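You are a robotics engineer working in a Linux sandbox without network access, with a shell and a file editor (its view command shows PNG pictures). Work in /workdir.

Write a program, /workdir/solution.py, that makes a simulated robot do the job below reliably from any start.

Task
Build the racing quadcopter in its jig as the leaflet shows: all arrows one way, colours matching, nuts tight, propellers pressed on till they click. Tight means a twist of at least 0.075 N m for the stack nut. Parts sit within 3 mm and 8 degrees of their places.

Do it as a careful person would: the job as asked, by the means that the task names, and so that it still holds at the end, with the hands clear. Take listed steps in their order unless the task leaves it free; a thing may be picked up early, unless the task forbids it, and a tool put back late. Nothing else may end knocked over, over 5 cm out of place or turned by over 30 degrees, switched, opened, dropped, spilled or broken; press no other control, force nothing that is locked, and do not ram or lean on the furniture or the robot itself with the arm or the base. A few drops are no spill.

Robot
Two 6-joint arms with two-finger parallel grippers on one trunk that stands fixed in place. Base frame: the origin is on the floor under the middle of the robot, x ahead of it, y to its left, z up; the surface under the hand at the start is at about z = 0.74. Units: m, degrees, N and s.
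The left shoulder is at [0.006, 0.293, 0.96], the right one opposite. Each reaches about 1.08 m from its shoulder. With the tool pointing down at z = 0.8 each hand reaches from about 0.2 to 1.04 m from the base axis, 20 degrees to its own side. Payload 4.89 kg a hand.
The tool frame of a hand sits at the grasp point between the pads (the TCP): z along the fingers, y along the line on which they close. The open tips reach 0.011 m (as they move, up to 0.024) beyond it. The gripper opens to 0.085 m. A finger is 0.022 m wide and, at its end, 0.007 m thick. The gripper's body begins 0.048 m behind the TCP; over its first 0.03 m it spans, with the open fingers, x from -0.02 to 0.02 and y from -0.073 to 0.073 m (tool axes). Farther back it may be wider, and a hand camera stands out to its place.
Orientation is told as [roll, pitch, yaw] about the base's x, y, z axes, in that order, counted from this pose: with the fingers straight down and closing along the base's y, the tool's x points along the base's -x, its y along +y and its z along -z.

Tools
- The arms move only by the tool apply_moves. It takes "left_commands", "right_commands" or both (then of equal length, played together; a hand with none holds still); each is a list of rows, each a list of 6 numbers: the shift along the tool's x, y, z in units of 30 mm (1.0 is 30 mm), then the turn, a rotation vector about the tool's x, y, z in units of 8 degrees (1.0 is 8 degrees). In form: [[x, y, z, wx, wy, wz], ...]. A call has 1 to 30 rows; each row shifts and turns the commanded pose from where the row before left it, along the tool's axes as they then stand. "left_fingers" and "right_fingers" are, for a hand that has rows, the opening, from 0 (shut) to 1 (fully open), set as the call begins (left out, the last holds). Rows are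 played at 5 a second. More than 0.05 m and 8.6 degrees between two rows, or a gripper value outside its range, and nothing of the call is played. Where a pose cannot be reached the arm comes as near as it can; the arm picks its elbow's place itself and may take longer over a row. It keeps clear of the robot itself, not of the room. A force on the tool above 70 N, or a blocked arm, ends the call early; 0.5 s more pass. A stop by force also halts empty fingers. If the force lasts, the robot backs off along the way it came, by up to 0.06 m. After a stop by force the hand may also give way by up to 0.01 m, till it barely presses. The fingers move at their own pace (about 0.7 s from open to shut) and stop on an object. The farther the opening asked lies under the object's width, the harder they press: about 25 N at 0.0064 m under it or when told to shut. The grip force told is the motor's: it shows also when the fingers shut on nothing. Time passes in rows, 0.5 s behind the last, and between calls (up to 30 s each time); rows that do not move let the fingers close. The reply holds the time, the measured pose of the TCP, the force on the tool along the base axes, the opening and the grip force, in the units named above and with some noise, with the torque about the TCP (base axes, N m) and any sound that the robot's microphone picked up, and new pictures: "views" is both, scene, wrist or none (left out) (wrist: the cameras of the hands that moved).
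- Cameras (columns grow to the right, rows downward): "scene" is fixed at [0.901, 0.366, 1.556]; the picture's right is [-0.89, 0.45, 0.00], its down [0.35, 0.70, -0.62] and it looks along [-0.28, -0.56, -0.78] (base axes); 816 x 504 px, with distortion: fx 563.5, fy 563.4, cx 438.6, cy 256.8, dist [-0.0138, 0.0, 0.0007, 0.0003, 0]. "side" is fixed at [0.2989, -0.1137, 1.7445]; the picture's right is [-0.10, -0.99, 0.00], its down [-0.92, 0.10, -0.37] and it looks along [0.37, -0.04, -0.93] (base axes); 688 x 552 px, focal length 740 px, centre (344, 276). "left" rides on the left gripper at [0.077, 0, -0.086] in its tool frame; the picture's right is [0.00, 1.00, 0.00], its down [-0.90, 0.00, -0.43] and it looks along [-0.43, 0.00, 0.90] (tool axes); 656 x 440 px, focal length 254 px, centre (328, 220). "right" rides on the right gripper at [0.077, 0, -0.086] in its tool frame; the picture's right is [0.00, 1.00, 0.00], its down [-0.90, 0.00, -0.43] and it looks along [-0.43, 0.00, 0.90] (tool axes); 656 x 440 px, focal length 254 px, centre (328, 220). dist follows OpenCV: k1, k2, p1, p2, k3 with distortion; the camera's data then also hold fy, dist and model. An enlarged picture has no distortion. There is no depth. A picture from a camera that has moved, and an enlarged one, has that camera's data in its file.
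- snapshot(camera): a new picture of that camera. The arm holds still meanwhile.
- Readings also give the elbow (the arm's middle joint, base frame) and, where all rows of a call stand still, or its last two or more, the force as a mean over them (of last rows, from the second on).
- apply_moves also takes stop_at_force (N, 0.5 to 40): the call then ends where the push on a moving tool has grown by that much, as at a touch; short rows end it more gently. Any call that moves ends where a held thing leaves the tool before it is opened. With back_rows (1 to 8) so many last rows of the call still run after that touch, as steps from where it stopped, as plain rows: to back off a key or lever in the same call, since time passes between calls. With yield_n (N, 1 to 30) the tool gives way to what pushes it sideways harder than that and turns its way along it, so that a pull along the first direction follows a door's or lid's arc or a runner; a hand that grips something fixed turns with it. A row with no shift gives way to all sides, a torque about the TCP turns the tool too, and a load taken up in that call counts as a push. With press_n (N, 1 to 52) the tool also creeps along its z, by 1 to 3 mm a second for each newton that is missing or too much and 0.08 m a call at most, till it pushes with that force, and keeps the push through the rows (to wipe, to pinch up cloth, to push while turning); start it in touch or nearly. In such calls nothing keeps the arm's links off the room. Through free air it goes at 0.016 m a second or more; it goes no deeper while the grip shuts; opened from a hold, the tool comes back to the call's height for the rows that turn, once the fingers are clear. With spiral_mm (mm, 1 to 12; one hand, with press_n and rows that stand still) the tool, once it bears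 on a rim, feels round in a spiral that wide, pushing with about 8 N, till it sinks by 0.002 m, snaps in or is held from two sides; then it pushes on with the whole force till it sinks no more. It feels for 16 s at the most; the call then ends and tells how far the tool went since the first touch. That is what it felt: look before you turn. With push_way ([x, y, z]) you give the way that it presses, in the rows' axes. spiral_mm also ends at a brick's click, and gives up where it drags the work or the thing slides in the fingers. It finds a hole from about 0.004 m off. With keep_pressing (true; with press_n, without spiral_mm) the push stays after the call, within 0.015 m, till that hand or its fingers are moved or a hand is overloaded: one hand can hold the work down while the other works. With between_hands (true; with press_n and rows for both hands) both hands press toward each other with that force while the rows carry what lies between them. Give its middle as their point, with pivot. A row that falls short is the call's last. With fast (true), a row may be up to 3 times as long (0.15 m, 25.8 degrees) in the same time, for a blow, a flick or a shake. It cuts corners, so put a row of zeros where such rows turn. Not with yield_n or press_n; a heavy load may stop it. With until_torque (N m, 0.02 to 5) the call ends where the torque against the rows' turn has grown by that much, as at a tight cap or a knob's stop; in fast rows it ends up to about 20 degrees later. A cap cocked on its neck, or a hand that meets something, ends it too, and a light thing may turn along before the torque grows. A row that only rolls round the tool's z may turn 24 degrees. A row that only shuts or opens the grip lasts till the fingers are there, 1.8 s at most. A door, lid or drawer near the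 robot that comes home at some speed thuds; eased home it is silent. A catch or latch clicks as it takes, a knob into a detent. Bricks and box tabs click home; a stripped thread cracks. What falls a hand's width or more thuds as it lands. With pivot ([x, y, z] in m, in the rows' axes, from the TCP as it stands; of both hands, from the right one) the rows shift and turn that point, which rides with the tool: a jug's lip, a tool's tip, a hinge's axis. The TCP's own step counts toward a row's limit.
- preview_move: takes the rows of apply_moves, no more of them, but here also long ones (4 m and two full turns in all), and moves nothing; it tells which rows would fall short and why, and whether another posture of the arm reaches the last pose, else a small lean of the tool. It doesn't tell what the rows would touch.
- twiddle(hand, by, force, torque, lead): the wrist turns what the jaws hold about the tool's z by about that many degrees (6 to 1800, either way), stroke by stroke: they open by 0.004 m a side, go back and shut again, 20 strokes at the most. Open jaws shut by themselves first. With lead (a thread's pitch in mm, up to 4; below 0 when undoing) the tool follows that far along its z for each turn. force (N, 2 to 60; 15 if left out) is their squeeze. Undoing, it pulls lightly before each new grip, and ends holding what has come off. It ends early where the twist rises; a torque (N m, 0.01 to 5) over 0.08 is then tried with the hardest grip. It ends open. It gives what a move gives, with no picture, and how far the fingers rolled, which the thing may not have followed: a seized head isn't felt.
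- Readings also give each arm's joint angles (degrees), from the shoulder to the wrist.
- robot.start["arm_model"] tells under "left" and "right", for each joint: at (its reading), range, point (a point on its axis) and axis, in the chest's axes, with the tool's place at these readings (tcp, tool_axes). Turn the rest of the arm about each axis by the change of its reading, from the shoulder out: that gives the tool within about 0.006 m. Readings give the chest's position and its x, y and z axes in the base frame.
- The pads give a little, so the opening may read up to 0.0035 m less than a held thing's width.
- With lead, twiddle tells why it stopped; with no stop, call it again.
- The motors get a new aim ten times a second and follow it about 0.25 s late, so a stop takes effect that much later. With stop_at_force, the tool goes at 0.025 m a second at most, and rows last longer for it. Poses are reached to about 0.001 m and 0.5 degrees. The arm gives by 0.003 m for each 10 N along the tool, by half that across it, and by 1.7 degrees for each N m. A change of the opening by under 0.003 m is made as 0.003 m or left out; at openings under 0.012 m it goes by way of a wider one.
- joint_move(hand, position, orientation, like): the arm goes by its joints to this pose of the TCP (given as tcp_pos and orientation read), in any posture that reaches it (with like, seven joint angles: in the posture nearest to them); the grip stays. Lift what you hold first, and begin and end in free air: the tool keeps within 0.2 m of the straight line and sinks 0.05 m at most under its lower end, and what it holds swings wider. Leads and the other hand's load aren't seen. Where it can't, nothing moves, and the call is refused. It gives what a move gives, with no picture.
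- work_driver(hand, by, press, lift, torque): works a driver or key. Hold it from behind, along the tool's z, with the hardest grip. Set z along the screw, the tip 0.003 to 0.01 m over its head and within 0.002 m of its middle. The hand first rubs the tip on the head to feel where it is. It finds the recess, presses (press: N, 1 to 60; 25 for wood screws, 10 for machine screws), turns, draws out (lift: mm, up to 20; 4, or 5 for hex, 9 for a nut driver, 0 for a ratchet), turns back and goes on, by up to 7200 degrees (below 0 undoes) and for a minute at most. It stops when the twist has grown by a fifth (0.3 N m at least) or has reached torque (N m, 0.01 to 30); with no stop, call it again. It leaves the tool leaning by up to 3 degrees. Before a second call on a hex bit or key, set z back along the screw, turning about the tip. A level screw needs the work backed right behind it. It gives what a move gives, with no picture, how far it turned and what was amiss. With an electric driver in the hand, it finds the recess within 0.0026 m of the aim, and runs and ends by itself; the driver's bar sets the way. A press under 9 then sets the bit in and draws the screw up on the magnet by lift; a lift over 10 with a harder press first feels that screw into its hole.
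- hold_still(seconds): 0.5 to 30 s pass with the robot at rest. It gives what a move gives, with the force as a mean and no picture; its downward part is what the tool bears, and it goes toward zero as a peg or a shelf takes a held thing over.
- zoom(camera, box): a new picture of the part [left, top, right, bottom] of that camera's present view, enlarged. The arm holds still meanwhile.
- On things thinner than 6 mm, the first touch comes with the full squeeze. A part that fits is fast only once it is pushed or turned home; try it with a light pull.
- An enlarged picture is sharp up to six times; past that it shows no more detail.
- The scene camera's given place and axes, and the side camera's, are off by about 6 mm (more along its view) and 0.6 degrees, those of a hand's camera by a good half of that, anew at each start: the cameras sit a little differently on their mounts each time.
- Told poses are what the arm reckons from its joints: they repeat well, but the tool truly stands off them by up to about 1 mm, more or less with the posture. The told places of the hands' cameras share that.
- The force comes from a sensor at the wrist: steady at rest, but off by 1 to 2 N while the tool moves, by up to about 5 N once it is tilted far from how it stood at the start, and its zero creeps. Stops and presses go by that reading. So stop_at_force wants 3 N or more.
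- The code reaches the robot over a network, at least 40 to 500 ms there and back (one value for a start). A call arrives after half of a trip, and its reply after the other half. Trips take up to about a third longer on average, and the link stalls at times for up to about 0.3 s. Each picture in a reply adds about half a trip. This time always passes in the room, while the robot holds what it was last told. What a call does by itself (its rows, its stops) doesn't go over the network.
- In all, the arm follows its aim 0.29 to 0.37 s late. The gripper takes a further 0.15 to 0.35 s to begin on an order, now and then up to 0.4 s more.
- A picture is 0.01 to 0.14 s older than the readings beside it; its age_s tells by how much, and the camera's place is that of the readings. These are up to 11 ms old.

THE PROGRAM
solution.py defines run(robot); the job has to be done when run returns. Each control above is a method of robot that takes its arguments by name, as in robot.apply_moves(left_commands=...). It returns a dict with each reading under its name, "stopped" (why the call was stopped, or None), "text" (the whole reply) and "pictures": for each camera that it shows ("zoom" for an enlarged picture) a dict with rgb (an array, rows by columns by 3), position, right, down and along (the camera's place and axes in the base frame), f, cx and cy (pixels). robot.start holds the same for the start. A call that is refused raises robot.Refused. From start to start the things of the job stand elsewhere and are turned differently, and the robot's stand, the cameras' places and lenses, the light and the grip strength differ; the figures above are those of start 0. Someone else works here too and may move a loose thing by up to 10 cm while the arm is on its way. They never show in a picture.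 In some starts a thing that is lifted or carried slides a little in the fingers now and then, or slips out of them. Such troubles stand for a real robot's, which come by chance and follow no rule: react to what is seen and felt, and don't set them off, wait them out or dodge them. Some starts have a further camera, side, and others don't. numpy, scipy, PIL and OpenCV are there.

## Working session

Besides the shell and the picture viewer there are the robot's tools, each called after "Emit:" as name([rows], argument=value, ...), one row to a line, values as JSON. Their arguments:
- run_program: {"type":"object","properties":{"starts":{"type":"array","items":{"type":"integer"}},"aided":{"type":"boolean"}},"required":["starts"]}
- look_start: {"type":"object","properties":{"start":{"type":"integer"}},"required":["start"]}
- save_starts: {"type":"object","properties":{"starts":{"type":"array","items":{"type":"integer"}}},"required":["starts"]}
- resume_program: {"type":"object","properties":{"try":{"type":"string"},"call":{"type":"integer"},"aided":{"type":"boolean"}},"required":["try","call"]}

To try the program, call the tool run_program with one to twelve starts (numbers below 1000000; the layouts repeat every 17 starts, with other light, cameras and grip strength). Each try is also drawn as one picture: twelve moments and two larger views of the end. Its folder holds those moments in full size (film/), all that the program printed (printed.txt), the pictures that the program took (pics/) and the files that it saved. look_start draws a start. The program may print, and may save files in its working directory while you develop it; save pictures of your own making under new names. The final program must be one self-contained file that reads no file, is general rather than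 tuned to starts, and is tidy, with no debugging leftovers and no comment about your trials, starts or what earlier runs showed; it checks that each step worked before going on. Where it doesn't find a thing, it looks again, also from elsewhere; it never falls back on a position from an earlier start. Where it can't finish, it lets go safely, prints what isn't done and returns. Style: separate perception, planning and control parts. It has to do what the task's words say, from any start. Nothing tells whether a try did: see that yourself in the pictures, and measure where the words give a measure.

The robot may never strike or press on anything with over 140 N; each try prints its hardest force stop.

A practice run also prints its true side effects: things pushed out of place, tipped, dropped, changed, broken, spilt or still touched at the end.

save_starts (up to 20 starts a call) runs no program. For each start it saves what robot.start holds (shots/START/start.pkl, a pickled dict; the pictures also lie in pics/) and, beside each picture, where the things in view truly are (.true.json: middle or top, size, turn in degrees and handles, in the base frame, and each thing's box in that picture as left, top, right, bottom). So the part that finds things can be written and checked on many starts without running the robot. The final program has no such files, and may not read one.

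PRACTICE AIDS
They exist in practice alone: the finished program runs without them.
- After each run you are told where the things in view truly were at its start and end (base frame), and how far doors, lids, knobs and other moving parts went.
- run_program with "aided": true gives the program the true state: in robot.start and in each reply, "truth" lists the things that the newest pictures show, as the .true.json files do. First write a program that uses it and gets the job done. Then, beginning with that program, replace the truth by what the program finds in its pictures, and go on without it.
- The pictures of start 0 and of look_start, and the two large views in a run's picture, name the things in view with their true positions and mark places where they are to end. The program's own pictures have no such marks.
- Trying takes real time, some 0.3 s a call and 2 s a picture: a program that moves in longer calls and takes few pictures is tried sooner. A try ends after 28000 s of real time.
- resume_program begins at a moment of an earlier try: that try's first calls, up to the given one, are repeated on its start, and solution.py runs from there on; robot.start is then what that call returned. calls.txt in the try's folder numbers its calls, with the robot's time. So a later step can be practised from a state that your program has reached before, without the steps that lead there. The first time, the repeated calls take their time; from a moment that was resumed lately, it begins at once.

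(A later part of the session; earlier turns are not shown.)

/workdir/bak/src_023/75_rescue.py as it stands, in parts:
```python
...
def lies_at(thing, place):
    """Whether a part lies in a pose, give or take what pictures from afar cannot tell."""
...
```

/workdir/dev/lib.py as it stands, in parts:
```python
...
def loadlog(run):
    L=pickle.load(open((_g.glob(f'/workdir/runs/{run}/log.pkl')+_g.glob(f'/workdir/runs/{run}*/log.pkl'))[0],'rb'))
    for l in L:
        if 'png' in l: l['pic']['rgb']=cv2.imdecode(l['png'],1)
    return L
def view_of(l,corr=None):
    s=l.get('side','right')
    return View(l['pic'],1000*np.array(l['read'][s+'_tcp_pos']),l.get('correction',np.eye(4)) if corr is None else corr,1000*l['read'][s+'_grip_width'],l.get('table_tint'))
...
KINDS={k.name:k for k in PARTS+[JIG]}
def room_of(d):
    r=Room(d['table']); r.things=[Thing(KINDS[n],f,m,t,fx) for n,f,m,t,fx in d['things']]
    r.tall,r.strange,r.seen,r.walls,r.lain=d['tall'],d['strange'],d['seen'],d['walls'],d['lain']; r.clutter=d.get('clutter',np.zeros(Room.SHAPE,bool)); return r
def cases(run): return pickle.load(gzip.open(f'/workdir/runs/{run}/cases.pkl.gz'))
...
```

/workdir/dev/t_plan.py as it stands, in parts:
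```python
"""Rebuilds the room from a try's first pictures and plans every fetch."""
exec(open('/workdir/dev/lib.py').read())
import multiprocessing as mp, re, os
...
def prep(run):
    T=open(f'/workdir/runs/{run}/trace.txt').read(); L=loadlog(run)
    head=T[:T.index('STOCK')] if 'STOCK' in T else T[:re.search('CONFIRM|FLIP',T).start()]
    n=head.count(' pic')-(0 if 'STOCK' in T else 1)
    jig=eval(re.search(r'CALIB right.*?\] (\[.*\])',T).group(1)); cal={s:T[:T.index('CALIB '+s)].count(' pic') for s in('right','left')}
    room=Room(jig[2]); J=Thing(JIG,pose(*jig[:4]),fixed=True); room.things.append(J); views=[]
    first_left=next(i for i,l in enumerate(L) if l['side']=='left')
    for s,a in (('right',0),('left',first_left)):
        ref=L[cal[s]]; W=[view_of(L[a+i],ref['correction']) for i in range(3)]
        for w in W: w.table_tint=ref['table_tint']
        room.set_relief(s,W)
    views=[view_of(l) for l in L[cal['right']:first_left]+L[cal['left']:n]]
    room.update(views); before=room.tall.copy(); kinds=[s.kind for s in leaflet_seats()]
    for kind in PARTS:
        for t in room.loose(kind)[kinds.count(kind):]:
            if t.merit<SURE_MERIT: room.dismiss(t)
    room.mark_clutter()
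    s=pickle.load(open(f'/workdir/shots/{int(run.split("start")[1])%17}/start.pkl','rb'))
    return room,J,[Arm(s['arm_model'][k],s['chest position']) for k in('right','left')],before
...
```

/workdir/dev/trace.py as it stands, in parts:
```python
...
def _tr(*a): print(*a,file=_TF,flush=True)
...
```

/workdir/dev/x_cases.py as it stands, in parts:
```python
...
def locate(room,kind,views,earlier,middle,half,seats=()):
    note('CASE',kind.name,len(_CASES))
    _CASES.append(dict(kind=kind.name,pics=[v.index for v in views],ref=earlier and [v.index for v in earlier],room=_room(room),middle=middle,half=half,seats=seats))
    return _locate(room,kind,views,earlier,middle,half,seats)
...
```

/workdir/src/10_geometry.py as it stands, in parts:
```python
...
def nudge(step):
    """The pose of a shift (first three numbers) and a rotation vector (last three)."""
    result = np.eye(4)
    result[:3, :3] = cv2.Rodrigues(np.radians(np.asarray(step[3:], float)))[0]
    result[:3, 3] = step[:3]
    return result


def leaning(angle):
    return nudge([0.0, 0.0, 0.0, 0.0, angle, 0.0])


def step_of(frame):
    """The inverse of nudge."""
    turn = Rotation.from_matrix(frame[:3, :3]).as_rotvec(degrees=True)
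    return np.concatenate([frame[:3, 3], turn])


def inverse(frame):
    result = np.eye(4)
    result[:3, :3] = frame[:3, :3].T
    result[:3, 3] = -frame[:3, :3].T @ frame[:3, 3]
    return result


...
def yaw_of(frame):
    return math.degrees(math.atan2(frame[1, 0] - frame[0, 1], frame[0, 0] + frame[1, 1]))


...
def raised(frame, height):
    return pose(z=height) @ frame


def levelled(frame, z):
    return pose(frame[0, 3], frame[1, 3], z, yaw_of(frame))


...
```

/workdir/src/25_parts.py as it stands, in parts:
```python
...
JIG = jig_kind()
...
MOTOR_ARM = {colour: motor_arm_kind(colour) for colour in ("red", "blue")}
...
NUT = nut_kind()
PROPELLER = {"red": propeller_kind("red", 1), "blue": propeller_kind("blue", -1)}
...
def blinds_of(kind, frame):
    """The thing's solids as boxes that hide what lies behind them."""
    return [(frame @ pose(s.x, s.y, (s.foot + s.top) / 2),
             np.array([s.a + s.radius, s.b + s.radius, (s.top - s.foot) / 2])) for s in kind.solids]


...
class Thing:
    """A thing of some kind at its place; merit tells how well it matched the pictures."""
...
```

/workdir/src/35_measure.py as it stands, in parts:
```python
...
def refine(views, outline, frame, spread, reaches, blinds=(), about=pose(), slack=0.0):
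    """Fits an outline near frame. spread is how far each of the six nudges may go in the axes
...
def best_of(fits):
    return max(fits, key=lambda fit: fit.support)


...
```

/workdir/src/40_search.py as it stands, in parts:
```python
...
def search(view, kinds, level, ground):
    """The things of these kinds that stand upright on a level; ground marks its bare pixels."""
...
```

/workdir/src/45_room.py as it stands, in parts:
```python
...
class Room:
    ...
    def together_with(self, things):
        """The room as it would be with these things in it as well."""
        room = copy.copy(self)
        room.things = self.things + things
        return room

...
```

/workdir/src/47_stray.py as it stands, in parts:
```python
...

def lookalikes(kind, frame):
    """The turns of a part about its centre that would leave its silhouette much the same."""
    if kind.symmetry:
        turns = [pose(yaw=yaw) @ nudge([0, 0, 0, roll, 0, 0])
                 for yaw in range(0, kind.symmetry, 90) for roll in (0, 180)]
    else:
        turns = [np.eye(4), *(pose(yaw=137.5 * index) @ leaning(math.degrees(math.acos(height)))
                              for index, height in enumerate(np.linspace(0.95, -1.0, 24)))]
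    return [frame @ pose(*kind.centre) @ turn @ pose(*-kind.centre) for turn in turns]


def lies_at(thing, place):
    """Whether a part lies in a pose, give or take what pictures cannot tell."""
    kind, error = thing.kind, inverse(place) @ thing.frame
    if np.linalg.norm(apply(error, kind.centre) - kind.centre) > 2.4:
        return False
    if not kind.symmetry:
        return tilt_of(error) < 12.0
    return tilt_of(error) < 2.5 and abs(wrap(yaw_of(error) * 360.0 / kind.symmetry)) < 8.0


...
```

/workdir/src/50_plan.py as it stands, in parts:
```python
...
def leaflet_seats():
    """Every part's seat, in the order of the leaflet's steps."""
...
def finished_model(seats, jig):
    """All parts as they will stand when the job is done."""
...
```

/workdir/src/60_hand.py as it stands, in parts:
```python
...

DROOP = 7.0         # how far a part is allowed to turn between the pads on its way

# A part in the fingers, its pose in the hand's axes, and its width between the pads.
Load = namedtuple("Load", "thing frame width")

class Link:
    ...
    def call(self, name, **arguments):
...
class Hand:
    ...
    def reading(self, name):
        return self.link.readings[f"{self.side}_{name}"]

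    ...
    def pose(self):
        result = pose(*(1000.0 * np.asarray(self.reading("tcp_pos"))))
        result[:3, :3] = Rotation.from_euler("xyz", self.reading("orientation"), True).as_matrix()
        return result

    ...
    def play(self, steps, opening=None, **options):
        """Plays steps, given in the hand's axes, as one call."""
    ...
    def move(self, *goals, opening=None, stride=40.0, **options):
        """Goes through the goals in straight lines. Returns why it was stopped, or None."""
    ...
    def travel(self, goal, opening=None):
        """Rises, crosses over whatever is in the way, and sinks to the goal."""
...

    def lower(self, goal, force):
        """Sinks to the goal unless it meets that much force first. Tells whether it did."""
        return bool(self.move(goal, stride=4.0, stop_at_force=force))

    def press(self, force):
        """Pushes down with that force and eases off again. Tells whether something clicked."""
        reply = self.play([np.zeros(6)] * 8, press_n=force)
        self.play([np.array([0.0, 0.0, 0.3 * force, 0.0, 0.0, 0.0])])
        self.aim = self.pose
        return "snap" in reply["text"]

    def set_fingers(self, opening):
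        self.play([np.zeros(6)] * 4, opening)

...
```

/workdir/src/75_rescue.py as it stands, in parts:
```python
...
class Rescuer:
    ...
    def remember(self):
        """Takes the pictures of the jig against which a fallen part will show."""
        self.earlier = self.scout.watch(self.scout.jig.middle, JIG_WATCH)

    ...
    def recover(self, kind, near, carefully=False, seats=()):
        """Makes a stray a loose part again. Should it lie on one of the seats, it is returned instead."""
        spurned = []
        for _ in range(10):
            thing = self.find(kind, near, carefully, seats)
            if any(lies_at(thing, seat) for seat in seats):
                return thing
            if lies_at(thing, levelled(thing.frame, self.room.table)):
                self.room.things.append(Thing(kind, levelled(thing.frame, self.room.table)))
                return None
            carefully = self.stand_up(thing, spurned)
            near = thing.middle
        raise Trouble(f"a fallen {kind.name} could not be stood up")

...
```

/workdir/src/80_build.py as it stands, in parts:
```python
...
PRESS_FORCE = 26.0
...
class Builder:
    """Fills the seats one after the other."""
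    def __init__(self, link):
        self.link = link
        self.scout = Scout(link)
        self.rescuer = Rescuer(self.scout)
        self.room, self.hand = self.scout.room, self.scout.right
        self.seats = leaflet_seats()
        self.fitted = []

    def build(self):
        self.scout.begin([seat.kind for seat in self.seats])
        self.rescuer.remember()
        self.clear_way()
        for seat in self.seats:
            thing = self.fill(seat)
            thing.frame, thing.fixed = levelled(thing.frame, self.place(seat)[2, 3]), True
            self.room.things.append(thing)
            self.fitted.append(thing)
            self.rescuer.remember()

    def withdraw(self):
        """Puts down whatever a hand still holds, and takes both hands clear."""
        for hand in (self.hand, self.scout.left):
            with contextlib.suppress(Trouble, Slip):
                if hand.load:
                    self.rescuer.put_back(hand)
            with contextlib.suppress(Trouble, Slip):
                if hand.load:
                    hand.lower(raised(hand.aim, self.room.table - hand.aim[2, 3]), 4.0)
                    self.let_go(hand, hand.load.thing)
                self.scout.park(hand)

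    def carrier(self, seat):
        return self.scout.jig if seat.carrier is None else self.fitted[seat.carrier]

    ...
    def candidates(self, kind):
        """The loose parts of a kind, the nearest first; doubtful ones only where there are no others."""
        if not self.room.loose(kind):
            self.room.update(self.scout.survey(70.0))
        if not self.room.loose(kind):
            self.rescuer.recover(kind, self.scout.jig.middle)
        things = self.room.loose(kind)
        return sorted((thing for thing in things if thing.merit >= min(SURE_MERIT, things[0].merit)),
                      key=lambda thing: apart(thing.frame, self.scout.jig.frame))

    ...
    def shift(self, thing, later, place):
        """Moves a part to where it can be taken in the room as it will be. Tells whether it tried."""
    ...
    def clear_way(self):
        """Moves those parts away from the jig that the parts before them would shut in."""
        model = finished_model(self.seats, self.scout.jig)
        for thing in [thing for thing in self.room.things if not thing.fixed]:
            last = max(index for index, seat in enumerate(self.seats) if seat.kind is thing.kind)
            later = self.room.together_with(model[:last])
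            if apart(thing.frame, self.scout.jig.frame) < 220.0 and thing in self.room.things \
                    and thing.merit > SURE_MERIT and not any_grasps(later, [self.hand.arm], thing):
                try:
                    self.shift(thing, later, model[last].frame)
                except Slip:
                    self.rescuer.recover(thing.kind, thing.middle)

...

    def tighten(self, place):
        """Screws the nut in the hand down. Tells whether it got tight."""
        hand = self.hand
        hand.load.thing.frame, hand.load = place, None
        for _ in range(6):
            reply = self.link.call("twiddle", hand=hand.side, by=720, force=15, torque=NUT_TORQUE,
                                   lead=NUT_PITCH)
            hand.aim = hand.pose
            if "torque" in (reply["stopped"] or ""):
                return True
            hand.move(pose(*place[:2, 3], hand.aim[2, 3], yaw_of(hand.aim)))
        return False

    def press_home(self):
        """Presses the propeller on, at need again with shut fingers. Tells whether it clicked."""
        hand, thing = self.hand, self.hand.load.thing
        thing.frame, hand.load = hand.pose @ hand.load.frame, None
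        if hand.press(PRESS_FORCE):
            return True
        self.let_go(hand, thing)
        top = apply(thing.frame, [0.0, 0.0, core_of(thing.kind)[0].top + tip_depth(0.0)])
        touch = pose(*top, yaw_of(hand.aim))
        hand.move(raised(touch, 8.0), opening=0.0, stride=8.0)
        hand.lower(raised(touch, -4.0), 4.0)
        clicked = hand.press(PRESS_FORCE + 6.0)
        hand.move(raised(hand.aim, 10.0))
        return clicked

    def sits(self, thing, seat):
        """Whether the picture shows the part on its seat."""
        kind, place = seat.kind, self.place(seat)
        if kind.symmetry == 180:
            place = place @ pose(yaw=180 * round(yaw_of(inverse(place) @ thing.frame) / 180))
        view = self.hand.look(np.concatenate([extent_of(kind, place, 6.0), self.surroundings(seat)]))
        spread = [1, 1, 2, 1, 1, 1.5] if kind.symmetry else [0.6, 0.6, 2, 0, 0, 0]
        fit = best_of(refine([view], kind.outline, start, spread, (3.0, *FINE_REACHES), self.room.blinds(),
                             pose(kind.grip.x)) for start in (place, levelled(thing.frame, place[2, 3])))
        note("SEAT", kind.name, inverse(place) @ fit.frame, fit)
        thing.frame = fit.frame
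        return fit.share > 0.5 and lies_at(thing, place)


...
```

```bash
cd /workdir && cat > dev/t_swing.py <<'E'
exec(open('/workdir/dev/lib.py').read())
import re
for run in sys.argv[1:]:
    L=loadlog(run); T=open(f'/workdir/runs/{run}/trace.txt').read().splitlines()
    jig=[l for l in T if l.startswith('CALIB right')][0]; j=eval(jig[jig.rindex('['):]); J=pose(*j[:4])
    seats=leaflet_seats(); model=finished_model(seats,Thing(JIG,J,fixed=True)); n=0
    print(run)
    for i,l in enumerate(T):
        if l.startswith('SEAT'):
            n+=1
            if n<5: continue
            pics=[int(re.search(r'pic(\d+)',x).group(1)) for x in T[i:i+8] if ' pic' in x][:3]
            V=[view_of(L[p]) for p in pics]; out=[]
            for k in range(1,5):
                t=model[k]; bl=[b for m in model[:n] if m is not t for b in blinds_of(m.kind,m.frame)]
                f=best_of(refine(V,t.kind.outline,t.frame@pose(20,yaw=s)@pose(-20),[.5,.5,.3,0,0,1.5],(2,1.4,1,.7,.6),bl,pose(20.),0.2) for s in (-2,0,2))
                out.append(f'{yaw_of(inverse(t.frame)@f.frame):5.1f}')
            print('  ',l[5:22].split('[')[0].ljust(18),*out)
E
python3 dev/t_swing.py 027_start52 027_start44
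```

```text
027_start52
   blue motor arm       0.2   0.1  -0.3  -0.5
   speed controller     0.2   0.1  -0.4  -0.5
   spacer sleeve        0.2   0.0  -0.4  -0.4
   spacer sleeve        0.3   0.0  -0.4  -0.5
   spacer sleeve        0.3   0.0  -0.4  -0.5
   spacer sleeve        0.1   0.1  -0.4  -0.5
   flight controller    0.1   0.1  -0.4  -0.5
   top plate            0.1   0.1  -0.3  -0.5
   stack nut           -0.6  -0.5  -1.4  -0.5
   stack nut           -0.8   0.3  -0.9   0.4
   stack nut           -2.0   0.4  -1.2   0.4
   stack nut           -2.3   0.1  -1.8   0.4
   red propeller       -1.3   0.1  -1.9   0.8
   blue propeller      -1.3   0.4  -1.8   0.4
   red propeller       -1.4   0.4  -2.0   0.3
   blue propeller      -1.5   0.5  -1.9   0.1
027_start44
   blue motor arm      -0.5  -0.4  -0.1  -0.4
   speed controller    -0.3  -0.1  -0.1  -0.5
   spacer sleeve       -0.4  -0.2  -0.1   0.9
   spacer sleeve       -0.3  -0.2  -0.2   0.6
   spacer sleeve       -0.3  -0.3  -0.0  -0.3
   spacer sleeve       -0.4   0.0  -0.1  -0.3
   flight controller   -0.3  -0.3  -0.1  -0.3
   top plate           -0.3  -0.1  -0.1   0.9
   stack nut           -0.2   0.5   0.2  -0.2
   stack nut           -0.6   0.3   0.4   0.6
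   stack nut           -1.3   0.1  -0.1   1.0
   stack nut           -1.8   0.2  -1.5   1.2
   red propeller       -1.5   0.4  -1.5   1.1
   blue propeller      -1.7   2.3  -1.4   1.8
   red propeller       -1.7   1.4  -1.5   2.0
   blue propeller      -1.5   1.0  -1.6   1.5
```

```bash
cd /workdir
cat > dev/t_cases.py <<'E'
"""t_cases.py PATTERN RUNS: reruns locate on the saved cases whose kind matches"""
exec(open('/workdir/dev/lib.py').read())
import re
OUT=[]
def note(tag,name,txt=None,fit=None): OUT.append(f'{re.sub(r"[.][0-9]*([],])",r"\1",txt)} s {fit.share:.2f}')
pat=sys.argv[1]
for run in sys.argv[2:]:
    run,_,only=run.partition(':')
    C,P=cases(run); L=None
    for i,c in enumerate(C):
        if not re.search(pat,c['kind']) or (only and str(i) not in only.split(',')): continue
        L=L or loadlog(run); OUT.clear(); t0=time.time()
        r=locate(room_of(c['room']),KINDS[c['kind']],[view_of(L[p]) for p in c['pics']],c['ref'] and [view_of(L[p]) for p in c['ref']],c['middle'],c['half'],c.get('seats',()))
        print(run[4:],i,c['kind'][:14],'jig' if c['ref'] else 'tab','OK' if r else '--',*OUT,f'{time.time()-t0:.0f}s',flush=True)
E
(python3 dev/t_cases.py arm 025_start21 025_start22 027_start43 > /tmp/a1.txt &  python3 dev/t_cases.py arm 025_start23 027_start52 023_start0 023_start2 023_start7 023_start13 > /tmp/a2.txt 2>&1; wait); cat /tmp/a1.txt /tmp/a2.txt | cut -c1-150
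```

```text
start21 3 red motor arm jig OK [628, -164, 784, -36, -65, 70] tilt 96 edges 0.25 filled 0.49 before 0.13 s 0.80 16s
start21 4 red motor arm jig -- [645, -190, 780, -80, -67, 140] tilt 156 edges -0.30 filled -0.82 before 0.22 s 0.22 12s
start21 5 red motor arm tab OK [539, -74, 738, 129, 0, -0] tilt 0 edges 0.44 filled 1.17 before 0.00 s 0.85 16s
start21 6 red motor arm jig -- [667, -172, 815, -116, 163, 12] tilt 164 edges -0.35 filled -0.91 before 0.24 s 0.26 12s
start21 7 red motor arm tab -- [928, 4, 741, -32, -64, -153] tilt 166 edges 0.02 filled 0.86 before 0.00 s 0.62 17s
start21 8 red motor arm tab -- [1074, -101, 764, -31, -127, 72] tilt 147 edges -0.34 filled 0.95 before 0.00 s 0.23 17s
start21 9 red motor arm tab -- [1003, 417, 844, 1, -19, 130] tilt 132 edges -0.06 filled 0.11 before 0.00 s 0.49 16s
start21 10 red motor arm tab OK [930, 10, 738, 170, 0, -0] tilt 0 edges 0.51 filled 1.10 before 0.00 s 0.89 9s
start21 11 red motor arm jig OK [716, -129, 757, 98, 11, -90] tilt 91 edges 0.31 filled 0.53 before 0.01 s 0.85 18s
start21 12 red motor arm tab OK [639, 74, 739, -167, -0, -0] tilt 0 edges 0.47 filled 1.17 before 0.00 s 0.87 17s
start22 2 blue motor arm jig -- [738, -256, 775, -154, 1, -12] tilt 13 edges 0.09 filled 0.70 before 0.15 s 0.66 16s
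start22 3 blue motor arm tab -- [262, -445, 782, -163, 123, -121] tilt 173 edges -0.25 filled 0.61 before 0.00 s 0.32 15s
start22 4 blue motor arm tab -- [319, -255, 759, 65, -39, -123] tilt 130 edges -0.37 filled 0.42 before 0.00 s 0.24 15s
start22 5 blue motor arm tab -- [311, -279, 751, -98, -169, 25] tilt 172 edges -0.32 filled 0.41 before 0.00 s 0.29 16s
start22 6 blue motor arm tab -- [1259, 566, 782, -162, -144, -55] tilt 155 edges -0.05 filled 0.08 before 0.00 s 0.50 14s
start22 7 blue motor arm jig OK [735, -253, 786, -153, 4, -17] tilt 18 edges 0.37 filled 0.67 before 0.16 s 0.83 16s
start22 8 blue motor arm tab OK [604, -39, 739, 23, 0, -0] tilt 0 edges 0.48 filled 1.18 before 0.00 s 0.88 7s
start22 9 blue motor arm jig -- [899, -188, 827, -8, -15, 159] tilt 160 edges -0.17 filled -0.69 before 0.27 s 0.25 12s
start22 10 blue motor arm tab OK [636, -65, 744, 54, -48, -79] tilt 94 edges 0.31 filled 0.68 before 0.00 s 0.84 17s
start22 11 blue motor arm tab OK [727, 91, 738, -127, -0, 0] tilt 0 edges 0.52 filled 1.14 before 0.00 s 0.90 8s
start43 0 red motor arm tab -- [831, 51, 743, -131, 25, 155] tilt 157 edges 0.00 filled 1.03 before 0.00 s 0.60 17s
start43 1 red motor arm tab OK [833, 50, 737, -65, -0, -0] tilt 1 edges 0.43 filled 0.57 before 0.00 s 0.84 17s
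start23 2 red motor arm tab OK [395, 144, 738, 59, 0, 0] tilt 0 edges 0.47 filled 1.16 before 0.00 s 0.87 16s
start23 3 blue motor arm jig OK [581, -17, 767, -11, -0, 13] tilt 14 edges 0.36 filled 0.61 before 0.08 s 0.83 17s
start23 4 blue motor arm tab OK [617, 250, 738, -152, -0, -0] tilt 1 edges 0.51 filled 1.16 before 0.00 s 0.90 7s
start52 0 blue motor arm jig -- [518, -280, 769, 107, 68, 145] tilt 160 edges -0.12 filled -0.51 before 0.32 s 0.32 12s
start52 1 blue motor arm tab OK [778, 41, 739, -69, -0, 0] tilt 0 edges 0.54 filled 1.18 before 0.00 s 0.91 8s
Traceback (most recent call last):
  File "/workdir/dev/t_cases.py", line 9, in <module>
    C,P=cases(run); L=None
        ~~~~~^^^^^
  File "<string>", line 48, in cases
FileNotFoundError: [Errno 2] No such file or directory: '/workdir/runs/023_start0/cases.pkl.gz'
```

```bash
cd /workdir && python3 - <<'E'
import re
s=open('src/47_stray.py').read()
old=s[s.index('def lookalikes'):s.index('def lies_at')]
new='''def lookalikes(kind, frame):
    """The turns of a part about its centre that would leave its silhouette much the same."""
    if kind in MOTOR_ARM.values():
        turns = [leaning(pitch) @ nudge([0, 0, 0, roll, 0, 0])
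                 for roll in range(0, 360, 20) for pitch in (0, -5, 5, -10, 10)]
    elif kind.symmetry:
        turns = [pose(yaw=yaw) @ nudge([0, 0, 0, roll, 0, 0])
                 for yaw in range(0, kind.symmetry, 90) for roll in (0, 180)]
    else:
        turns = [np.eye(4), *(pose(yaw=137.5 * index) @ leaning(math.degrees(math.acos(height)))
                              for index, height in enumerate(np.linspace(0.95, -1.0, 24)))]
    return [frame @ pose(*kind.centre) @ turn @ pose(*-kind.centre) for turn in turns]


'''
open('src/47_stray.py','w').write(s.replace(old,new))
E
(python3 dev/t_cases.py arm 025_start21:3,5,7,10,11,12 027_start43 > /tmp/a1.txt &  python3 dev/t_cases.py arm 025_start22:2,7,8,10,11 025_start23  > /tmp/a2.txt 2>&1; wait); cat /tmp/a1.txt /tmp/a2.txt | cut -c1-150
```

```text
start21 3 red motor arm jig OK [628, -164, 784, -36, -65, 70] tilt 96 edges 0.26 filled 0.49 before 0.14 s 0.81 18s
start21 5 red motor arm tab OK [539, -74, 738, 129, 0, -0] tilt 0 edges 0.44 filled 1.17 before 0.00 s 0.85 17s
start21 7 red motor arm tab OK [930, 10, 738, 170, 0, -0] tilt 0 edges 0.54 filled 1.12 before 0.00 s 0.91 9s
start21 10 red motor arm tab OK [930, 10, 738, 170, 0, -0] tilt 0 edges 0.51 filled 1.10 before 0.00 s 0.89 9s
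start21 11 red motor arm jig OK [716, -129, 757, 98, 11, -90] tilt 91 edges 0.31 filled 0.53 before 0.01 s 0.85 20s
start21 12 red motor arm tab OK [639, 74, 739, -167, -0, -0] tilt 0 edges 0.47 filled 1.17 before 0.00 s 0.87 9s
start43 0 red motor arm tab OK [833, 51, 737, -65, -0, -0] tilt 1 edges 0.44 filled 0.81 before 0.00 s 0.85 19s
start43 1 red motor arm tab OK [832, 50, 738, -64, 0, -0] tilt 0 edges 0.43 filled 1.17 before 0.00 s 0.85 19s
start22 2 blue motor arm jig OK [735, -253, 786, -153, 4, -17] tilt 18 edges 0.38 filled 0.69 before 0.15 s 0.83 19s
start22 7 blue motor arm jig OK [735, -253, 786, -153, 4, -17] tilt 18 edges 0.37 filled 0.67 before 0.16 s 0.83 19s
start22 8 blue motor arm tab OK [604, -39, 739, 23, 0, -0] tilt 0 edges 0.48 filled 1.18 before 0.00 s 0.89 9s
start22 10 blue motor arm tab OK [635, -66, 745, 54, -48, -80] tilt 94 edges 0.30 filled 0.81 before 0.00 s 0.84 20s
start22 11 blue motor arm tab OK [727, 91, 738, -127, -0, 0] tilt 0 edges 0.52 filled 1.17 before 0.00 s 0.90 10s
start23 2 red motor arm tab OK [395, 144, 738, 59, 0, 0] tilt 0 edges 0.47 filled 1.16 before 0.00 s 0.87 9s
start23 3 blue motor arm jig OK [581, -17, 766, -11, -0, 13] tilt 13 edges 0.33 filled 0.61 before 0.09 s 0.81 20s
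start23 4 blue motor arm tab OK [617, 250, 739, -152, -0, -0] tilt 0 edges 0.51 filled 1.16 before 0.00 s 0.90 9s
```

```bash
cd /workdir && sed -n 655,676p runs/027_start52/trace.txt | cut -c1-200; sed -n 528,542p runs/027_start52/trace.txt | cut -c1-260; python3 -c "
import json,glob
n=set()
for f in glob.glob('shots/1/pics/*.true.json'):
    for t in json.load(open(f))['things']: n.add(t['name'])
print(n)"
```

```text
UPRIGHT red propeller 195 123
  #511 t=1517.5 apply r 2  p=[560.3, -454.8, 783.4] o=[-0.1, 0.0, -74.7] F=[-0.2, -0.9, -0.5] w=23.9 g=0.0
  #512 t=1519.5 apply r 5 {'stop_at_force': 5.0} p=[560.8, -455.2, 768.0] o=[-0.1, 0.0, -74.2] F=[0.0, -0.9, -0.8] w=23.9 g=0.0
  #513 t=1521.6 apply r 4 {'right_fingers': 0.0} p=[560.7, -455.2, 768.0] o=[-0.1, 0.0, -74.2] F=[0.0, -1.0, -0.6] w=16.0 g=41.7
  #514 pic167 right f=515.6
GRASP red propeller [-0.49, -0.03, 0.01, -0.14, -0.0, 0.0] share 0.96 sup 127
  #515 t=1523.6 apply r 2  p=[560.5, -455.2, 806.1] o=[-0.1, 0.1, -74.2] F=[-0.2, -1.3, -1.1] w=16.0 g=41.0
  #516 t=1527.3 apply r 14  p=[774.2, -274.4, 836.6] o=[-0.1, -0.2, 32.8] F=[-0.2, -1.2, -1.1] w=16.0 g=41.6
  #517 pic168 right f=544.2
HELD red propeller [0.14, -0.14, 0.29, -0.03, -0.68, -0.03] share 0.95 sup 122
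TARGET red motor arm [-4.2, 0.92, 0.13, -2.58, 0.0, 0.0] share 0.86 sup 78
  #518 t=1529.2 apply r 2  p=[770.1, -276.3, 825.8] o=[-1.0, 0.2, 30.6] F=[-0.3, -0.9, -0.6] w=16.0 g=41.6
  #519 t=1530.6 apply r 2  p=[769.8, -275.0, 825.6] o=[-1.0, 0.2, 30.6] F=[-0.4, -1.0, -0.4] w=16.0 g=41.6
  #520 t=1532.3 apply r 4 {'stop_at_force': 8.0} p=[769.8, -275.7, 817.0] o=[-0.6, -0.4, 30.5] F=[-0.6, -1.4, 5.7] w=16.0 g=40.7
DEPTH red propeller [0.01, -0.22, 0.27, -0.11, 0.18, -0.37]
  #521 t=1534.8 apply r 8 {'press_n': 26.0} p=[770.9, -275.4, 815.6] o=[-0.7, -0.3, 30.7] F=[-4.9, -1.1, 25.5] w=16.0 g=41.4 heard: snap
  #522 t=1536.0 apply r 1  p=[770.8, -275.5, 815.7] o=[-0.8, -0.6, 30.8] F=[-0.7, -0.4, 11.7] w=16.0 g=41.9
  #523 t=1538.6 apply r 4 {'right_fingers': 0.258} p=[770.7, -275.5, 815.8] o=[-0.8, -0.7, 30.8] F=[-0.1, -1.0, -0.8] w=21.6 g=0.0
  #524 t=1540.3 apply r 4  p=[770.5, -275.7, 865.1] o=[-0.8, -0.2, 30.8] F=[-0.5, -1.0, -1.4] w=21.6 g=0.2
  #525 pic169 right f=638.2
SEAT red propeller [-0.4, 0.32, 0.04, 0.52, -0.7, -0.52] share 0.98 sup 140
  #526 t=1543.8 apply r 9 {'right_fingers': 1.0} p=[785.9, -55.7, 962.5] o=[-0.1, 11.6, -0.2] F=[0.4, -1.0, -0.8] w=85.3 g=0.1
  #410 pic140 right f=911.7
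HELD stack nut [0.07, 0.0, -0.03, 0.0, 0.0, 0.0] share 1.00 sup 60
TARGET bottom plate [0.03, -0.31, 0.06, 0.07, 0.0, 0.0] share 0.78 sup 54
  #411 t=742.5 apply r 2  p=[729.9, -204.8, 845.4] o=[0.1, 0.0, 2.7] F=[-0.2, -0.4, -0.6] w=16.0 g=41.9
  #412 t=744.1 apply r 4 {'stop_at_force': 4.0} p=[729.9, -204.7, 839.8] o=[-0.1, -0.2, 2.7] F=[-0.6, -0.6, 0.3] w=16.0 g=41.7 stopped in row 4 (right hand): the force on the tool changed by as much as was asked; the commanded pose now l
DEPTH stack nut [0.35, -0.33, 4.17, 0.07, 0.1, -0.2]
  #413 t=795.4 twidd r 0 {'hand': 'right', 'by': 720, 'force': 15, 'torque': 0.1, 'lead': 0.8} p=[729.3, -204.5, 838.6] o=[-1.1, -0.3, 3.0] F=[0.0, -0.5, -0.8] w=24.4 g=0.1 fingers rolled: 720.0 strokes: 6
  #414 t=796.6 apply r 1  p=[730.1, -204.1, 838.7] o=[-0.2, 0.1, 3.0] F=[-0.5, -0.6, -1.0] w=24.4 g=0.0
  #415 t=848.2 twidd r 0 {'hand': 'right', 'by': 720, 'force': 15, 'torque': 0.1, 'lead': 0.8} p=[729.0, -205.5, 836.8] o=[-0.3, -0.3, 2.9] F=[0.1, -0.6, -0.7] w=23.5 g=0.2 fingers rolled: 720.0 strokes: 6
  #416 t=849.3 apply r 1  p=[728.7, -204.2, 836.7] o=[-0.3, -0.3, 2.9] F=[0.3, -1.1, -0.7] w=23.5 g=0.1
  #417 t=907.7 twidd r 0 {'hand': 'right', 'by': 720, 'force': 15, 'torque': 0.1, 'lead': 0.8} p=[729.2, -204.4, 835.9] o=[-0.8, -0.3, 7.8] F=[-0.3, -1.0, -0.5] w=23.5 g=0.1 fingers rolled: 691.0 strokes: 7 stopped: the twist at the wrist rose to the torque as
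  #418 t=909.5 apply r 4 {'right_fingers': 0.276} p=[729.2, -204.4, 835.9] o=[-0.8, -0.3, 7.8] F=[-0.5, -0.8, -0.1] w=23.5 g=0.0
  #419 t=911.2 apply r 4  p=[728.9, -204.2, 890.9] o=[-0.8, -0.3, 7.8] F=[-0.2, -0.6, -0.8] w=23.5 g=0.2
  #420 pic141 right f=1299.9
SEAT stack nut [0.17, -0.59, 0.25, 0.0, 0.0, 0.0] share 0.84 sup 46
{'spacer sleeve', 'bottom plate', 'speed controller', 'top plate', 'flight controller', 'stack nut', 'push-on propeller', 'motor arm'}
```

```bash
cd /workdir && sed -i 's/hand\.lower(/hand.ease_to(/g' src/*.py && python3 - <<'E'
def sub(f,old,new):
    s=open(f).read(); assert s.count(old)==1,(f,old,s.count(old)); open(f,'w').write(s.replace(old,new))
sub('src/60_hand.py','''    def lower(self, goal, force):
        """Sinks to the goal unless it meets that much force first. Tells whether it did."""''',
'''    def ease_to(self, goal, force):
        """Goes slowly to the goal unless it meets that much force first. Tells whether it met it."""''')
sub('src/60_hand.py','''        reply = self.play([np.zeros(6)] * 8, press_n=force)
        self.play([np.array([0.0, 0.0, 0.3 * force, 0.0, 0.0, 0.0])])
        self.aim = self.pose
''','''        reply = self.play([STILL] * 8, press_n=force)
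        for _ in range(4):
            push = self.reading("contact_force")[2]
            if push > 2.0:
                self.play([step_of(pose(z=ARM_GIVE * push)), STILL, STILL, STILL])
        self.aim = self.pose
''')
sub('src/60_hand.py','self.play([np.zeros(6)] * 4, opening)','self.play([STILL] * 4, opening)')
sub('src/60_hand.py','''DROOP = 7.0         # how far a part is allowed to turn between the pads on its way
''','''DROOP = 7.0         # how far a part is allowed to turn between the pads on its way
ARM_GIVE = 0.3      # along the fingers, for each newton
STILL = np.zeros(6)
''')
sub('src/75_rescue.py','''            if lies_at(thing, levelled(thing.frame, self.room.table)):''',
'''            if lies_at(thing, levelled(thing.frame, min(self.room.table, thing.frame[2, 3]))):''')
sub('src/80_build.py','''        self.fitted = []
''','''        self.fitted, self.model = [], []
''')
sub('src/80_build.py','''        self.rescuer.remember()
        self.clear_way()
''','''        self.model = finished_model(self.seats, self.scout.jig)
        self.rescuer.remember()
        self.clear_way()
''')
sub('src/80_build.py','''        model = finished_model(self.seats, self.scout.jig)
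        for thing''','''        for thing''')
sub('src/80_build.py','together_with(model[:last])','together_with(self.model[:last])')
sub('src/80_build.py','self.shift(thing, later, model[last].frame)','self.shift(thing, later, self.model[last].frame)')
sub('src/80_build.py','''                fast = self.tighten(self.place(seat)) if kind is NUT \\
                    else kind not in PROPELLER.values() or self.press_home()
''','''                fast = self.fasten(seat)
''')
sub('src/80_build.py','''    def tighten(self, place):''','''    def fasten(self, seat):
        if seat.kind is NUT:
            return self.tighten(self.place(seat))
        return seat.kind not in PROPELLER.values() or self.press_home(seat)

    def tighten(self, place):''')
sub('src/80_build.py','''    def press_home(self):''','''    def press_home(self, seat):''')
sub('src/80_build.py','''        if hand.press(PRESS_FORCE):
            return True
''','''        if hand.press(PRESS_FORCE):
            self.straighten(seat)
            return True
''')
sub('src/80_build.py','''    def sits(self, thing, seat):''','''    def straighten(self, seat):
        """Swings a motor arm, by its propeller, back to the middle of its play on the screws."""
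        hand, arm, place, before = self.hand, self.carrier(seat), self.place(seat), self.hand.pose
        aside = (inverse(place) @ self.model[len(self.fitted)].frame)[0, 3]
        hand.ease_to(pose(*aside * place[:2, 0]) @ hand.aim, 7.0)
        note("STRAIGHT", arm.kind.name, f"{aside:.1f} {(hand.pose - before)[:2, 3] @ place[:2, 0]:.1f}")
        arm.frame = pose(*(hand.pose - before)[:2, 3]) @ arm.frame

    def sits(self, thing, seat):''')
E
cat > dev/x_retight.py <<'E'
# practice only: tries each nut again once all are on
_tighten=Builder.tighten; _fill=Builder.fill; _NUTS=[]
def _tg(self,place):
    r=_tighten(self,place)
    if r: _NUTS.append(pose(*place[:2,3],self.hand.pose[2,3],yaw_of(self.hand.pose)))
    return r
def _fl(self,seat):
    if len(self.fitted)==16 and self.link.robot.start['pictures']['scene']['rgb'].sum()%2==0:
        h=self.hand
        for p in _NUTS:
            h.travel(raised(p,30.),23.5); h.move(raised(p,4.),stride=10.); h.ease_to(p,5.)
            r=self.link.call('twiddle',hand='right',by=90,force=15,torque=.081,lead=.8); h.aim=h.pose
            _tr('RETIGHT',[l for l in r['text'].splitlines() if l.startswith(('fingers','strokes','stopped'))])
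            h.move(raised(h.aim,50.),stride=15.)
    return _fill(self,seat)
Builder.tighten=_tg; Builder.fill=_fl
E
sed -i "s/ and self.link.robot.start\['pictures'\]\['scene'\]\['rgb'\].sum()%2==0//" dev/x_retight.py
python3 dev/build.py dev/trace.py dev/x_cases.py dev/x_retight.py
```

```text
built 2524 lines
```

Emit:
run_program(starts=[42,48,49,50])

```text
start 42: the program ran to its end; ended at 1576 s after 604 calls; force stops 0; side effects: none; picture: runs/028_start42/film.png
truly, at the start (base frame, m): bottom plate middle [0.82, -0.171, 0.766], turned -93.0 degrees; motor arm middle [0.492, -0.098, 0.755], turned 155.0 degrees; spacer sleeve middle [0.643, -0.035, 0.746], turned -51.0 degrees; motor arm middle [0.677, 0.178, 0.755], turned -30.0 degrees; spacer sleeve middle [0.69, 0.082, 0.746], turned -5.0 degrees; motor arm middle [0.901, 0.158, 0.755], turned -43.0 degrees; spacer sleeve middle [0.754, 0.053, 0.746], turned -145.0 degrees; motor arm middle [0.929, 0.015, 0.755], turned 6.0 degrees; spacer sleeve middle [0.629, -0.002, 0.746], turned -177.0 degrees; speed controller middle [0.745, -0.039, 0.744], turned 98.0 degrees; flight controller middle [0.777, -0.317, 0.746], turned 103.0 degrees; top plate middle [0.718, -0.397, 0.747], turned -88.0 degrees; push-on propeller middle [0.479, -0.304, 0.746], turned -69.0 degrees; stack nut middle [0.599, -0.055, 0.746], turned 61.0 degrees; push-on propeller middle [0.474, -0.398, 0.746], turned -54.0 degrees; stack nut middle [0.803, -0.526, 0.746], turned 178.0 degrees
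truly, at the end (base frame, m): bottom plate middle [0.664, -0.184, 0.788], turned -101.0 degrees; motor arm middle [0.699, -0.235, 0.78], turned -58.0 degrees; spacer sleeve middle [0.68, -0.205, 0.784], turned -80.0 degrees; motor arm middle [0.612, -0.216, 0.78], turned -148.0 degrees; spacer sleeve middle [0.688, -0.166, 0.784], turned -16.0 degrees; motor arm middle [0.63, -0.128, 0.78], turned 122.0 degrees; spacer sleeve middle [0.649, -0.158, 0.784], turned -157.0 degrees; motor arm middle [0.718, -0.147, 0.78], turned 32.0 degrees; spacer sleeve middle [0.642, -0.197, 0.784], turned 171.0 degrees; speed controller middle [0.665, -0.181, 0.774], turned -102.0 degrees; flight controller middle [0.665, -0.181, 0.796], turned -101.0 degrees; top plate middle [0.665, -0.181, 0.799], turned -101.0 degrees; push-on propeller middle [0.724, -0.275, 0.795], turned -59.0 degrees; stack nut middle [0.649, -0.158, 0.814], turned 33.0 degrees; push-on propeller middle [0.572, -0.241, 0.795], turned 32.0 degrees; stack nut middle [0.688, -0.166, 0.814], turned -149.0 degrees

start 48: the program ran to its end; ended at 1683 s after 601 calls; force stops 0; side effects: none; picture: runs/028_start48/film.png
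truly, at the start (base frame, m): bottom plate middle [0.836, -0.092, 0.766], turned -100.0 degrees; motor arm middle [0.577, 0.167, 0.755], turned 8.0 degrees; spacer sleeve middle [0.895, 0.045, 0.746], turned -40.0 degrees; motor arm middle [0.687, 0.056, 0.755], turned 64.0 degrees; spacer sleeve middle [0.547, -0.137, 0.746], turned -14.0 degrees; motor arm middle [0.714, -0.045, 0.755], turned -5.0 degrees; spacer sleeve middle [0.847, 0.012, 0.746], turned 102.0 degrees; motor arm middle [0.816, 0.097, 0.755], turned 119.0 degrees; spacer sleeve middle [0.612, -0.315, 0.746], turned -146.0 degrees; speed controller middle [0.792, -0.222, 0.744], turned 87.0 degrees; flight controller middle [0.773, -0.328, 0.746], turned -112.0 degrees; top plate middle [0.77, -0.427, 0.747], turned -108.0 degrees; push-on propeller middle [0.439, -0.238, 0.746], turned 79.0 degrees; stack nut middle [0.516, -0.083, 0.746], turned -100.0 degrees; push-on propeller middle [0.604, -0.358, 0.746], turned -100.0 degrees; stack nut middle [0.698, -0.546, 0.746], turned -118.0 degrees
truly, at the end (base frame, m): bottom plate middle [0.664, -0.183, 0.788], turned -102.0 degrees; motor arm middle [0.631, -0.128, 0.78], turned 122.0 degrees; spacer sleeve middle [0.688, -0.166, 0.784], turned -51.0 degrees; motor arm middle [0.611, -0.215, 0.78], turned -148.0 degrees; spacer sleeve middle [0.68, -0.204, 0.784], turned 5.0 degrees; motor arm middle [0.699, -0.235, 0.78], turned -58.0 degrees; spacer sleeve middle [0.649, -0.158, 0.784], turned 92.0 degrees; motor arm middle [0.718, -0.147, 0.78], turned 32.0 degrees; spacer sleeve middle [0.641, -0.197, 0.784], turned -129.0 degrees; speed controller middle [0.665, -0.181, 0.774], turned -101.0 degrees; flight controller middle [0.665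, -0.181, 0.796], turned -101.0 degrees; top plate middle [0.665, -0.181, 0.799], turned -101.0 degrees; push-on propeller middle [0.724, -0.274, 0.795], turned 122.0 degrees; stack nut middle [0.68, -0.205, 0.814], turned -112.0 degrees; push-on propeller middle [0.572, -0.24, 0.795], turned -148.0 degrees; stack nut middle [0.688, -0.166, 0.814], turned -84.0 degrees

start 49: the program ran to its end; ended at 1708 s after 658 calls; force stops 0; side effects: none; picture: runs/028_start49/film.png
truly, at the start (base frame, m): bottom plate middle [0.859, -0.057, 0.766], turned -117.0 degrees; motor arm middle [0.755, -0.029, 0.755], turned 86.0 degrees; spacer sleeve middle [0.521, -0.125, 0.746], turned 28.0 degrees; motor arm middle [0.693, 0.072, 0.755], turned -85.0 degrees; spacer sleeve middle [0.471, -0.143, 0.746], turned 174.0 degrees; motor arm middle [0.877, 0.083, 0.755], turned 163.0 degrees; spacer sleeve middle [0.639, 0.085, 0.746], turned 139.0 degrees; motor arm middle [0.474, 0.089, 0.755], turned 116.0 degrees; spacer sleeve middle [0.456, -0.09, 0.746], turned -3.0 degrees; speed controller middle [0.772, -0.477, 0.744], turned 126.0 degrees; flight controller middle [0.804, -0.325, 0.746], turned -106.0 degrees; top plate middle [0.612, -0.39, 0.747], turned 90.0 degrees; push-on propeller middle [0.696, -0.377, 0.746], turned -172.0 degrees; stack nut middle [0.426, -0.232, 0.746], turned -109.0 degrees; push-on propeller middle [0.463, -0.523, 0.746], turned -17.0 degrees; stack nut middle [0.785, -0.146, 0.746], turned -147.0 degrees
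truly, at the end (base frame, m): bottom plate middle [0.664, -0.183, 0.788], turned -102.0 degrees; motor arm middle [0.699, -0.235, 0.78], turned -58.0 degrees; spacer sleeve middle [0.68, -0.205, 0.784], turned 16.0 degrees; motor arm middle [0.718, -0.147, 0.78], turned 32.0 degrees; spacer sleeve middle [0.641, -0.197, 0.784], turned 162.0 degrees; motor arm middle [0.631, -0.128, 0.78], turned 122.0 degrees; spacer sleeve middle [0.688, -0.166, 0.784], turned 127.0 degrees; motor arm middle [0.611, -0.215, 0.78], turned -148.0 degrees; spacer sleeve middle [0.649, -0.158, 0.784], turned -15.0 degrees; speed controller middle [0.665, -0.181, 0.774], turned -101.0 degrees; flight controller middle [0.665, -0.181, 0.796], turned -102.0 degrees; top plate middle [0.665, -0.181, 0.799], turned -102.0 degrees; push-on propeller middle [0.724, -0.274, 0.795], turned 122.0 degrees; stack nut middle [0.68, -0.205, 0.814], turned -104.0 degrees; push-on propeller middle [0.758, -0.123, 0.795], turned 32.0 degrees; stack nut middle [0.688, -0.166, 0.814], turned -146.0 degrees

start 50: the program ran to its end; ended at 1561 s after 626 calls; force stops 0; side effects: none; picture: runs/028_start50/film.png
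truly, at the start (base frame, m): bottom plate middle [0.6, -0.006, 0.766], turned 1.0 degrees; motor arm middle [0.632, 0.199, 0.755], turned -170.0 degrees; spacer sleeve middle [0.509, 0.011, 0.746], turned 56.0 degrees; motor arm middle [0.652, 0.096, 0.755], turned -56.0 degrees; spacer sleeve middle [0.514, -0.134, 0.746], turned 132.0 degrees; motor arm middle [0.968, 0.115, 0.755], turned 29.0 degrees; spacer sleeve middle [0.788, -0.165, 0.746], turned 175.0 degrees; motor arm middle [0.774, 0.172, 0.755], turned 105.0 degrees; spacer sleeve middle [0.826, 0.137, 0.746], turned 8.0 degrees; speed controller middle [0.857, -0.517, 0.744], turned 115.0 degrees; flight controller middle [0.79, -0.294, 0.746], turned -101.0 degrees; top plate middle [0.695, -0.489, 0.747], turned -81.0 degrees; push-on propeller middle [0.588, -0.498, 0.746], turned 134.0 degrees; stack nut middle [0.746, -0.405, 0.746], turned 69.0 degrees; push-on propeller middle [0.409, -0.291, 0.746], turned 38.0 degrees; stack nut middle [0.656, -0.347, 0.746], turned 176.0 degrees
truly, at the end (base frame, m): bottom plate middle [0.664, -0.184, 0.788], turned -101.0 degrees; motor arm middle [0.699, -0.234, 0.78], turned -58.0 degrees; spacer sleeve middle [0.649, -0.158, 0.784], turned 30.0 degrees; motor arm middle [0.611, -0.215, 0.78], turned -148.0 degrees; spacer sleeve middle [0.642, -0.197, 0.784], turned 122.0 degrees; motor arm middle [0.63, -0.128, 0.78], turned 123.0 degrees; spacer sleeve middle [0.68, -0.204, 0.784], turned -136.0 degrees; motor arm middle [0.718, -0.146, 0.78], turned 32.0 degrees; spacer sleeve middle [0.688, -0.166, 0.784], turned -3.0 degrees; speed controller middle [0.665, -0.181, 0.774], turned -101.0 degrees; flight controller middle [0.665, -0.181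, 0.796], turned -101.0 degrees; top plate middle [0.665, -0.181, 0.799], turned -101.0 degrees; push-on propeller middle [0.605, -0.089, 0.795], turned 122.0 degrees; stack nut middle [0.641, -0.197, 0.814], turned 89.0 degrees; push-on propeller middle [0.572, -0.24, 0.795], turned 32.0 degrees; stack nut middle [0.68, -0.205, 0.814], turned -165.0 degrees
```

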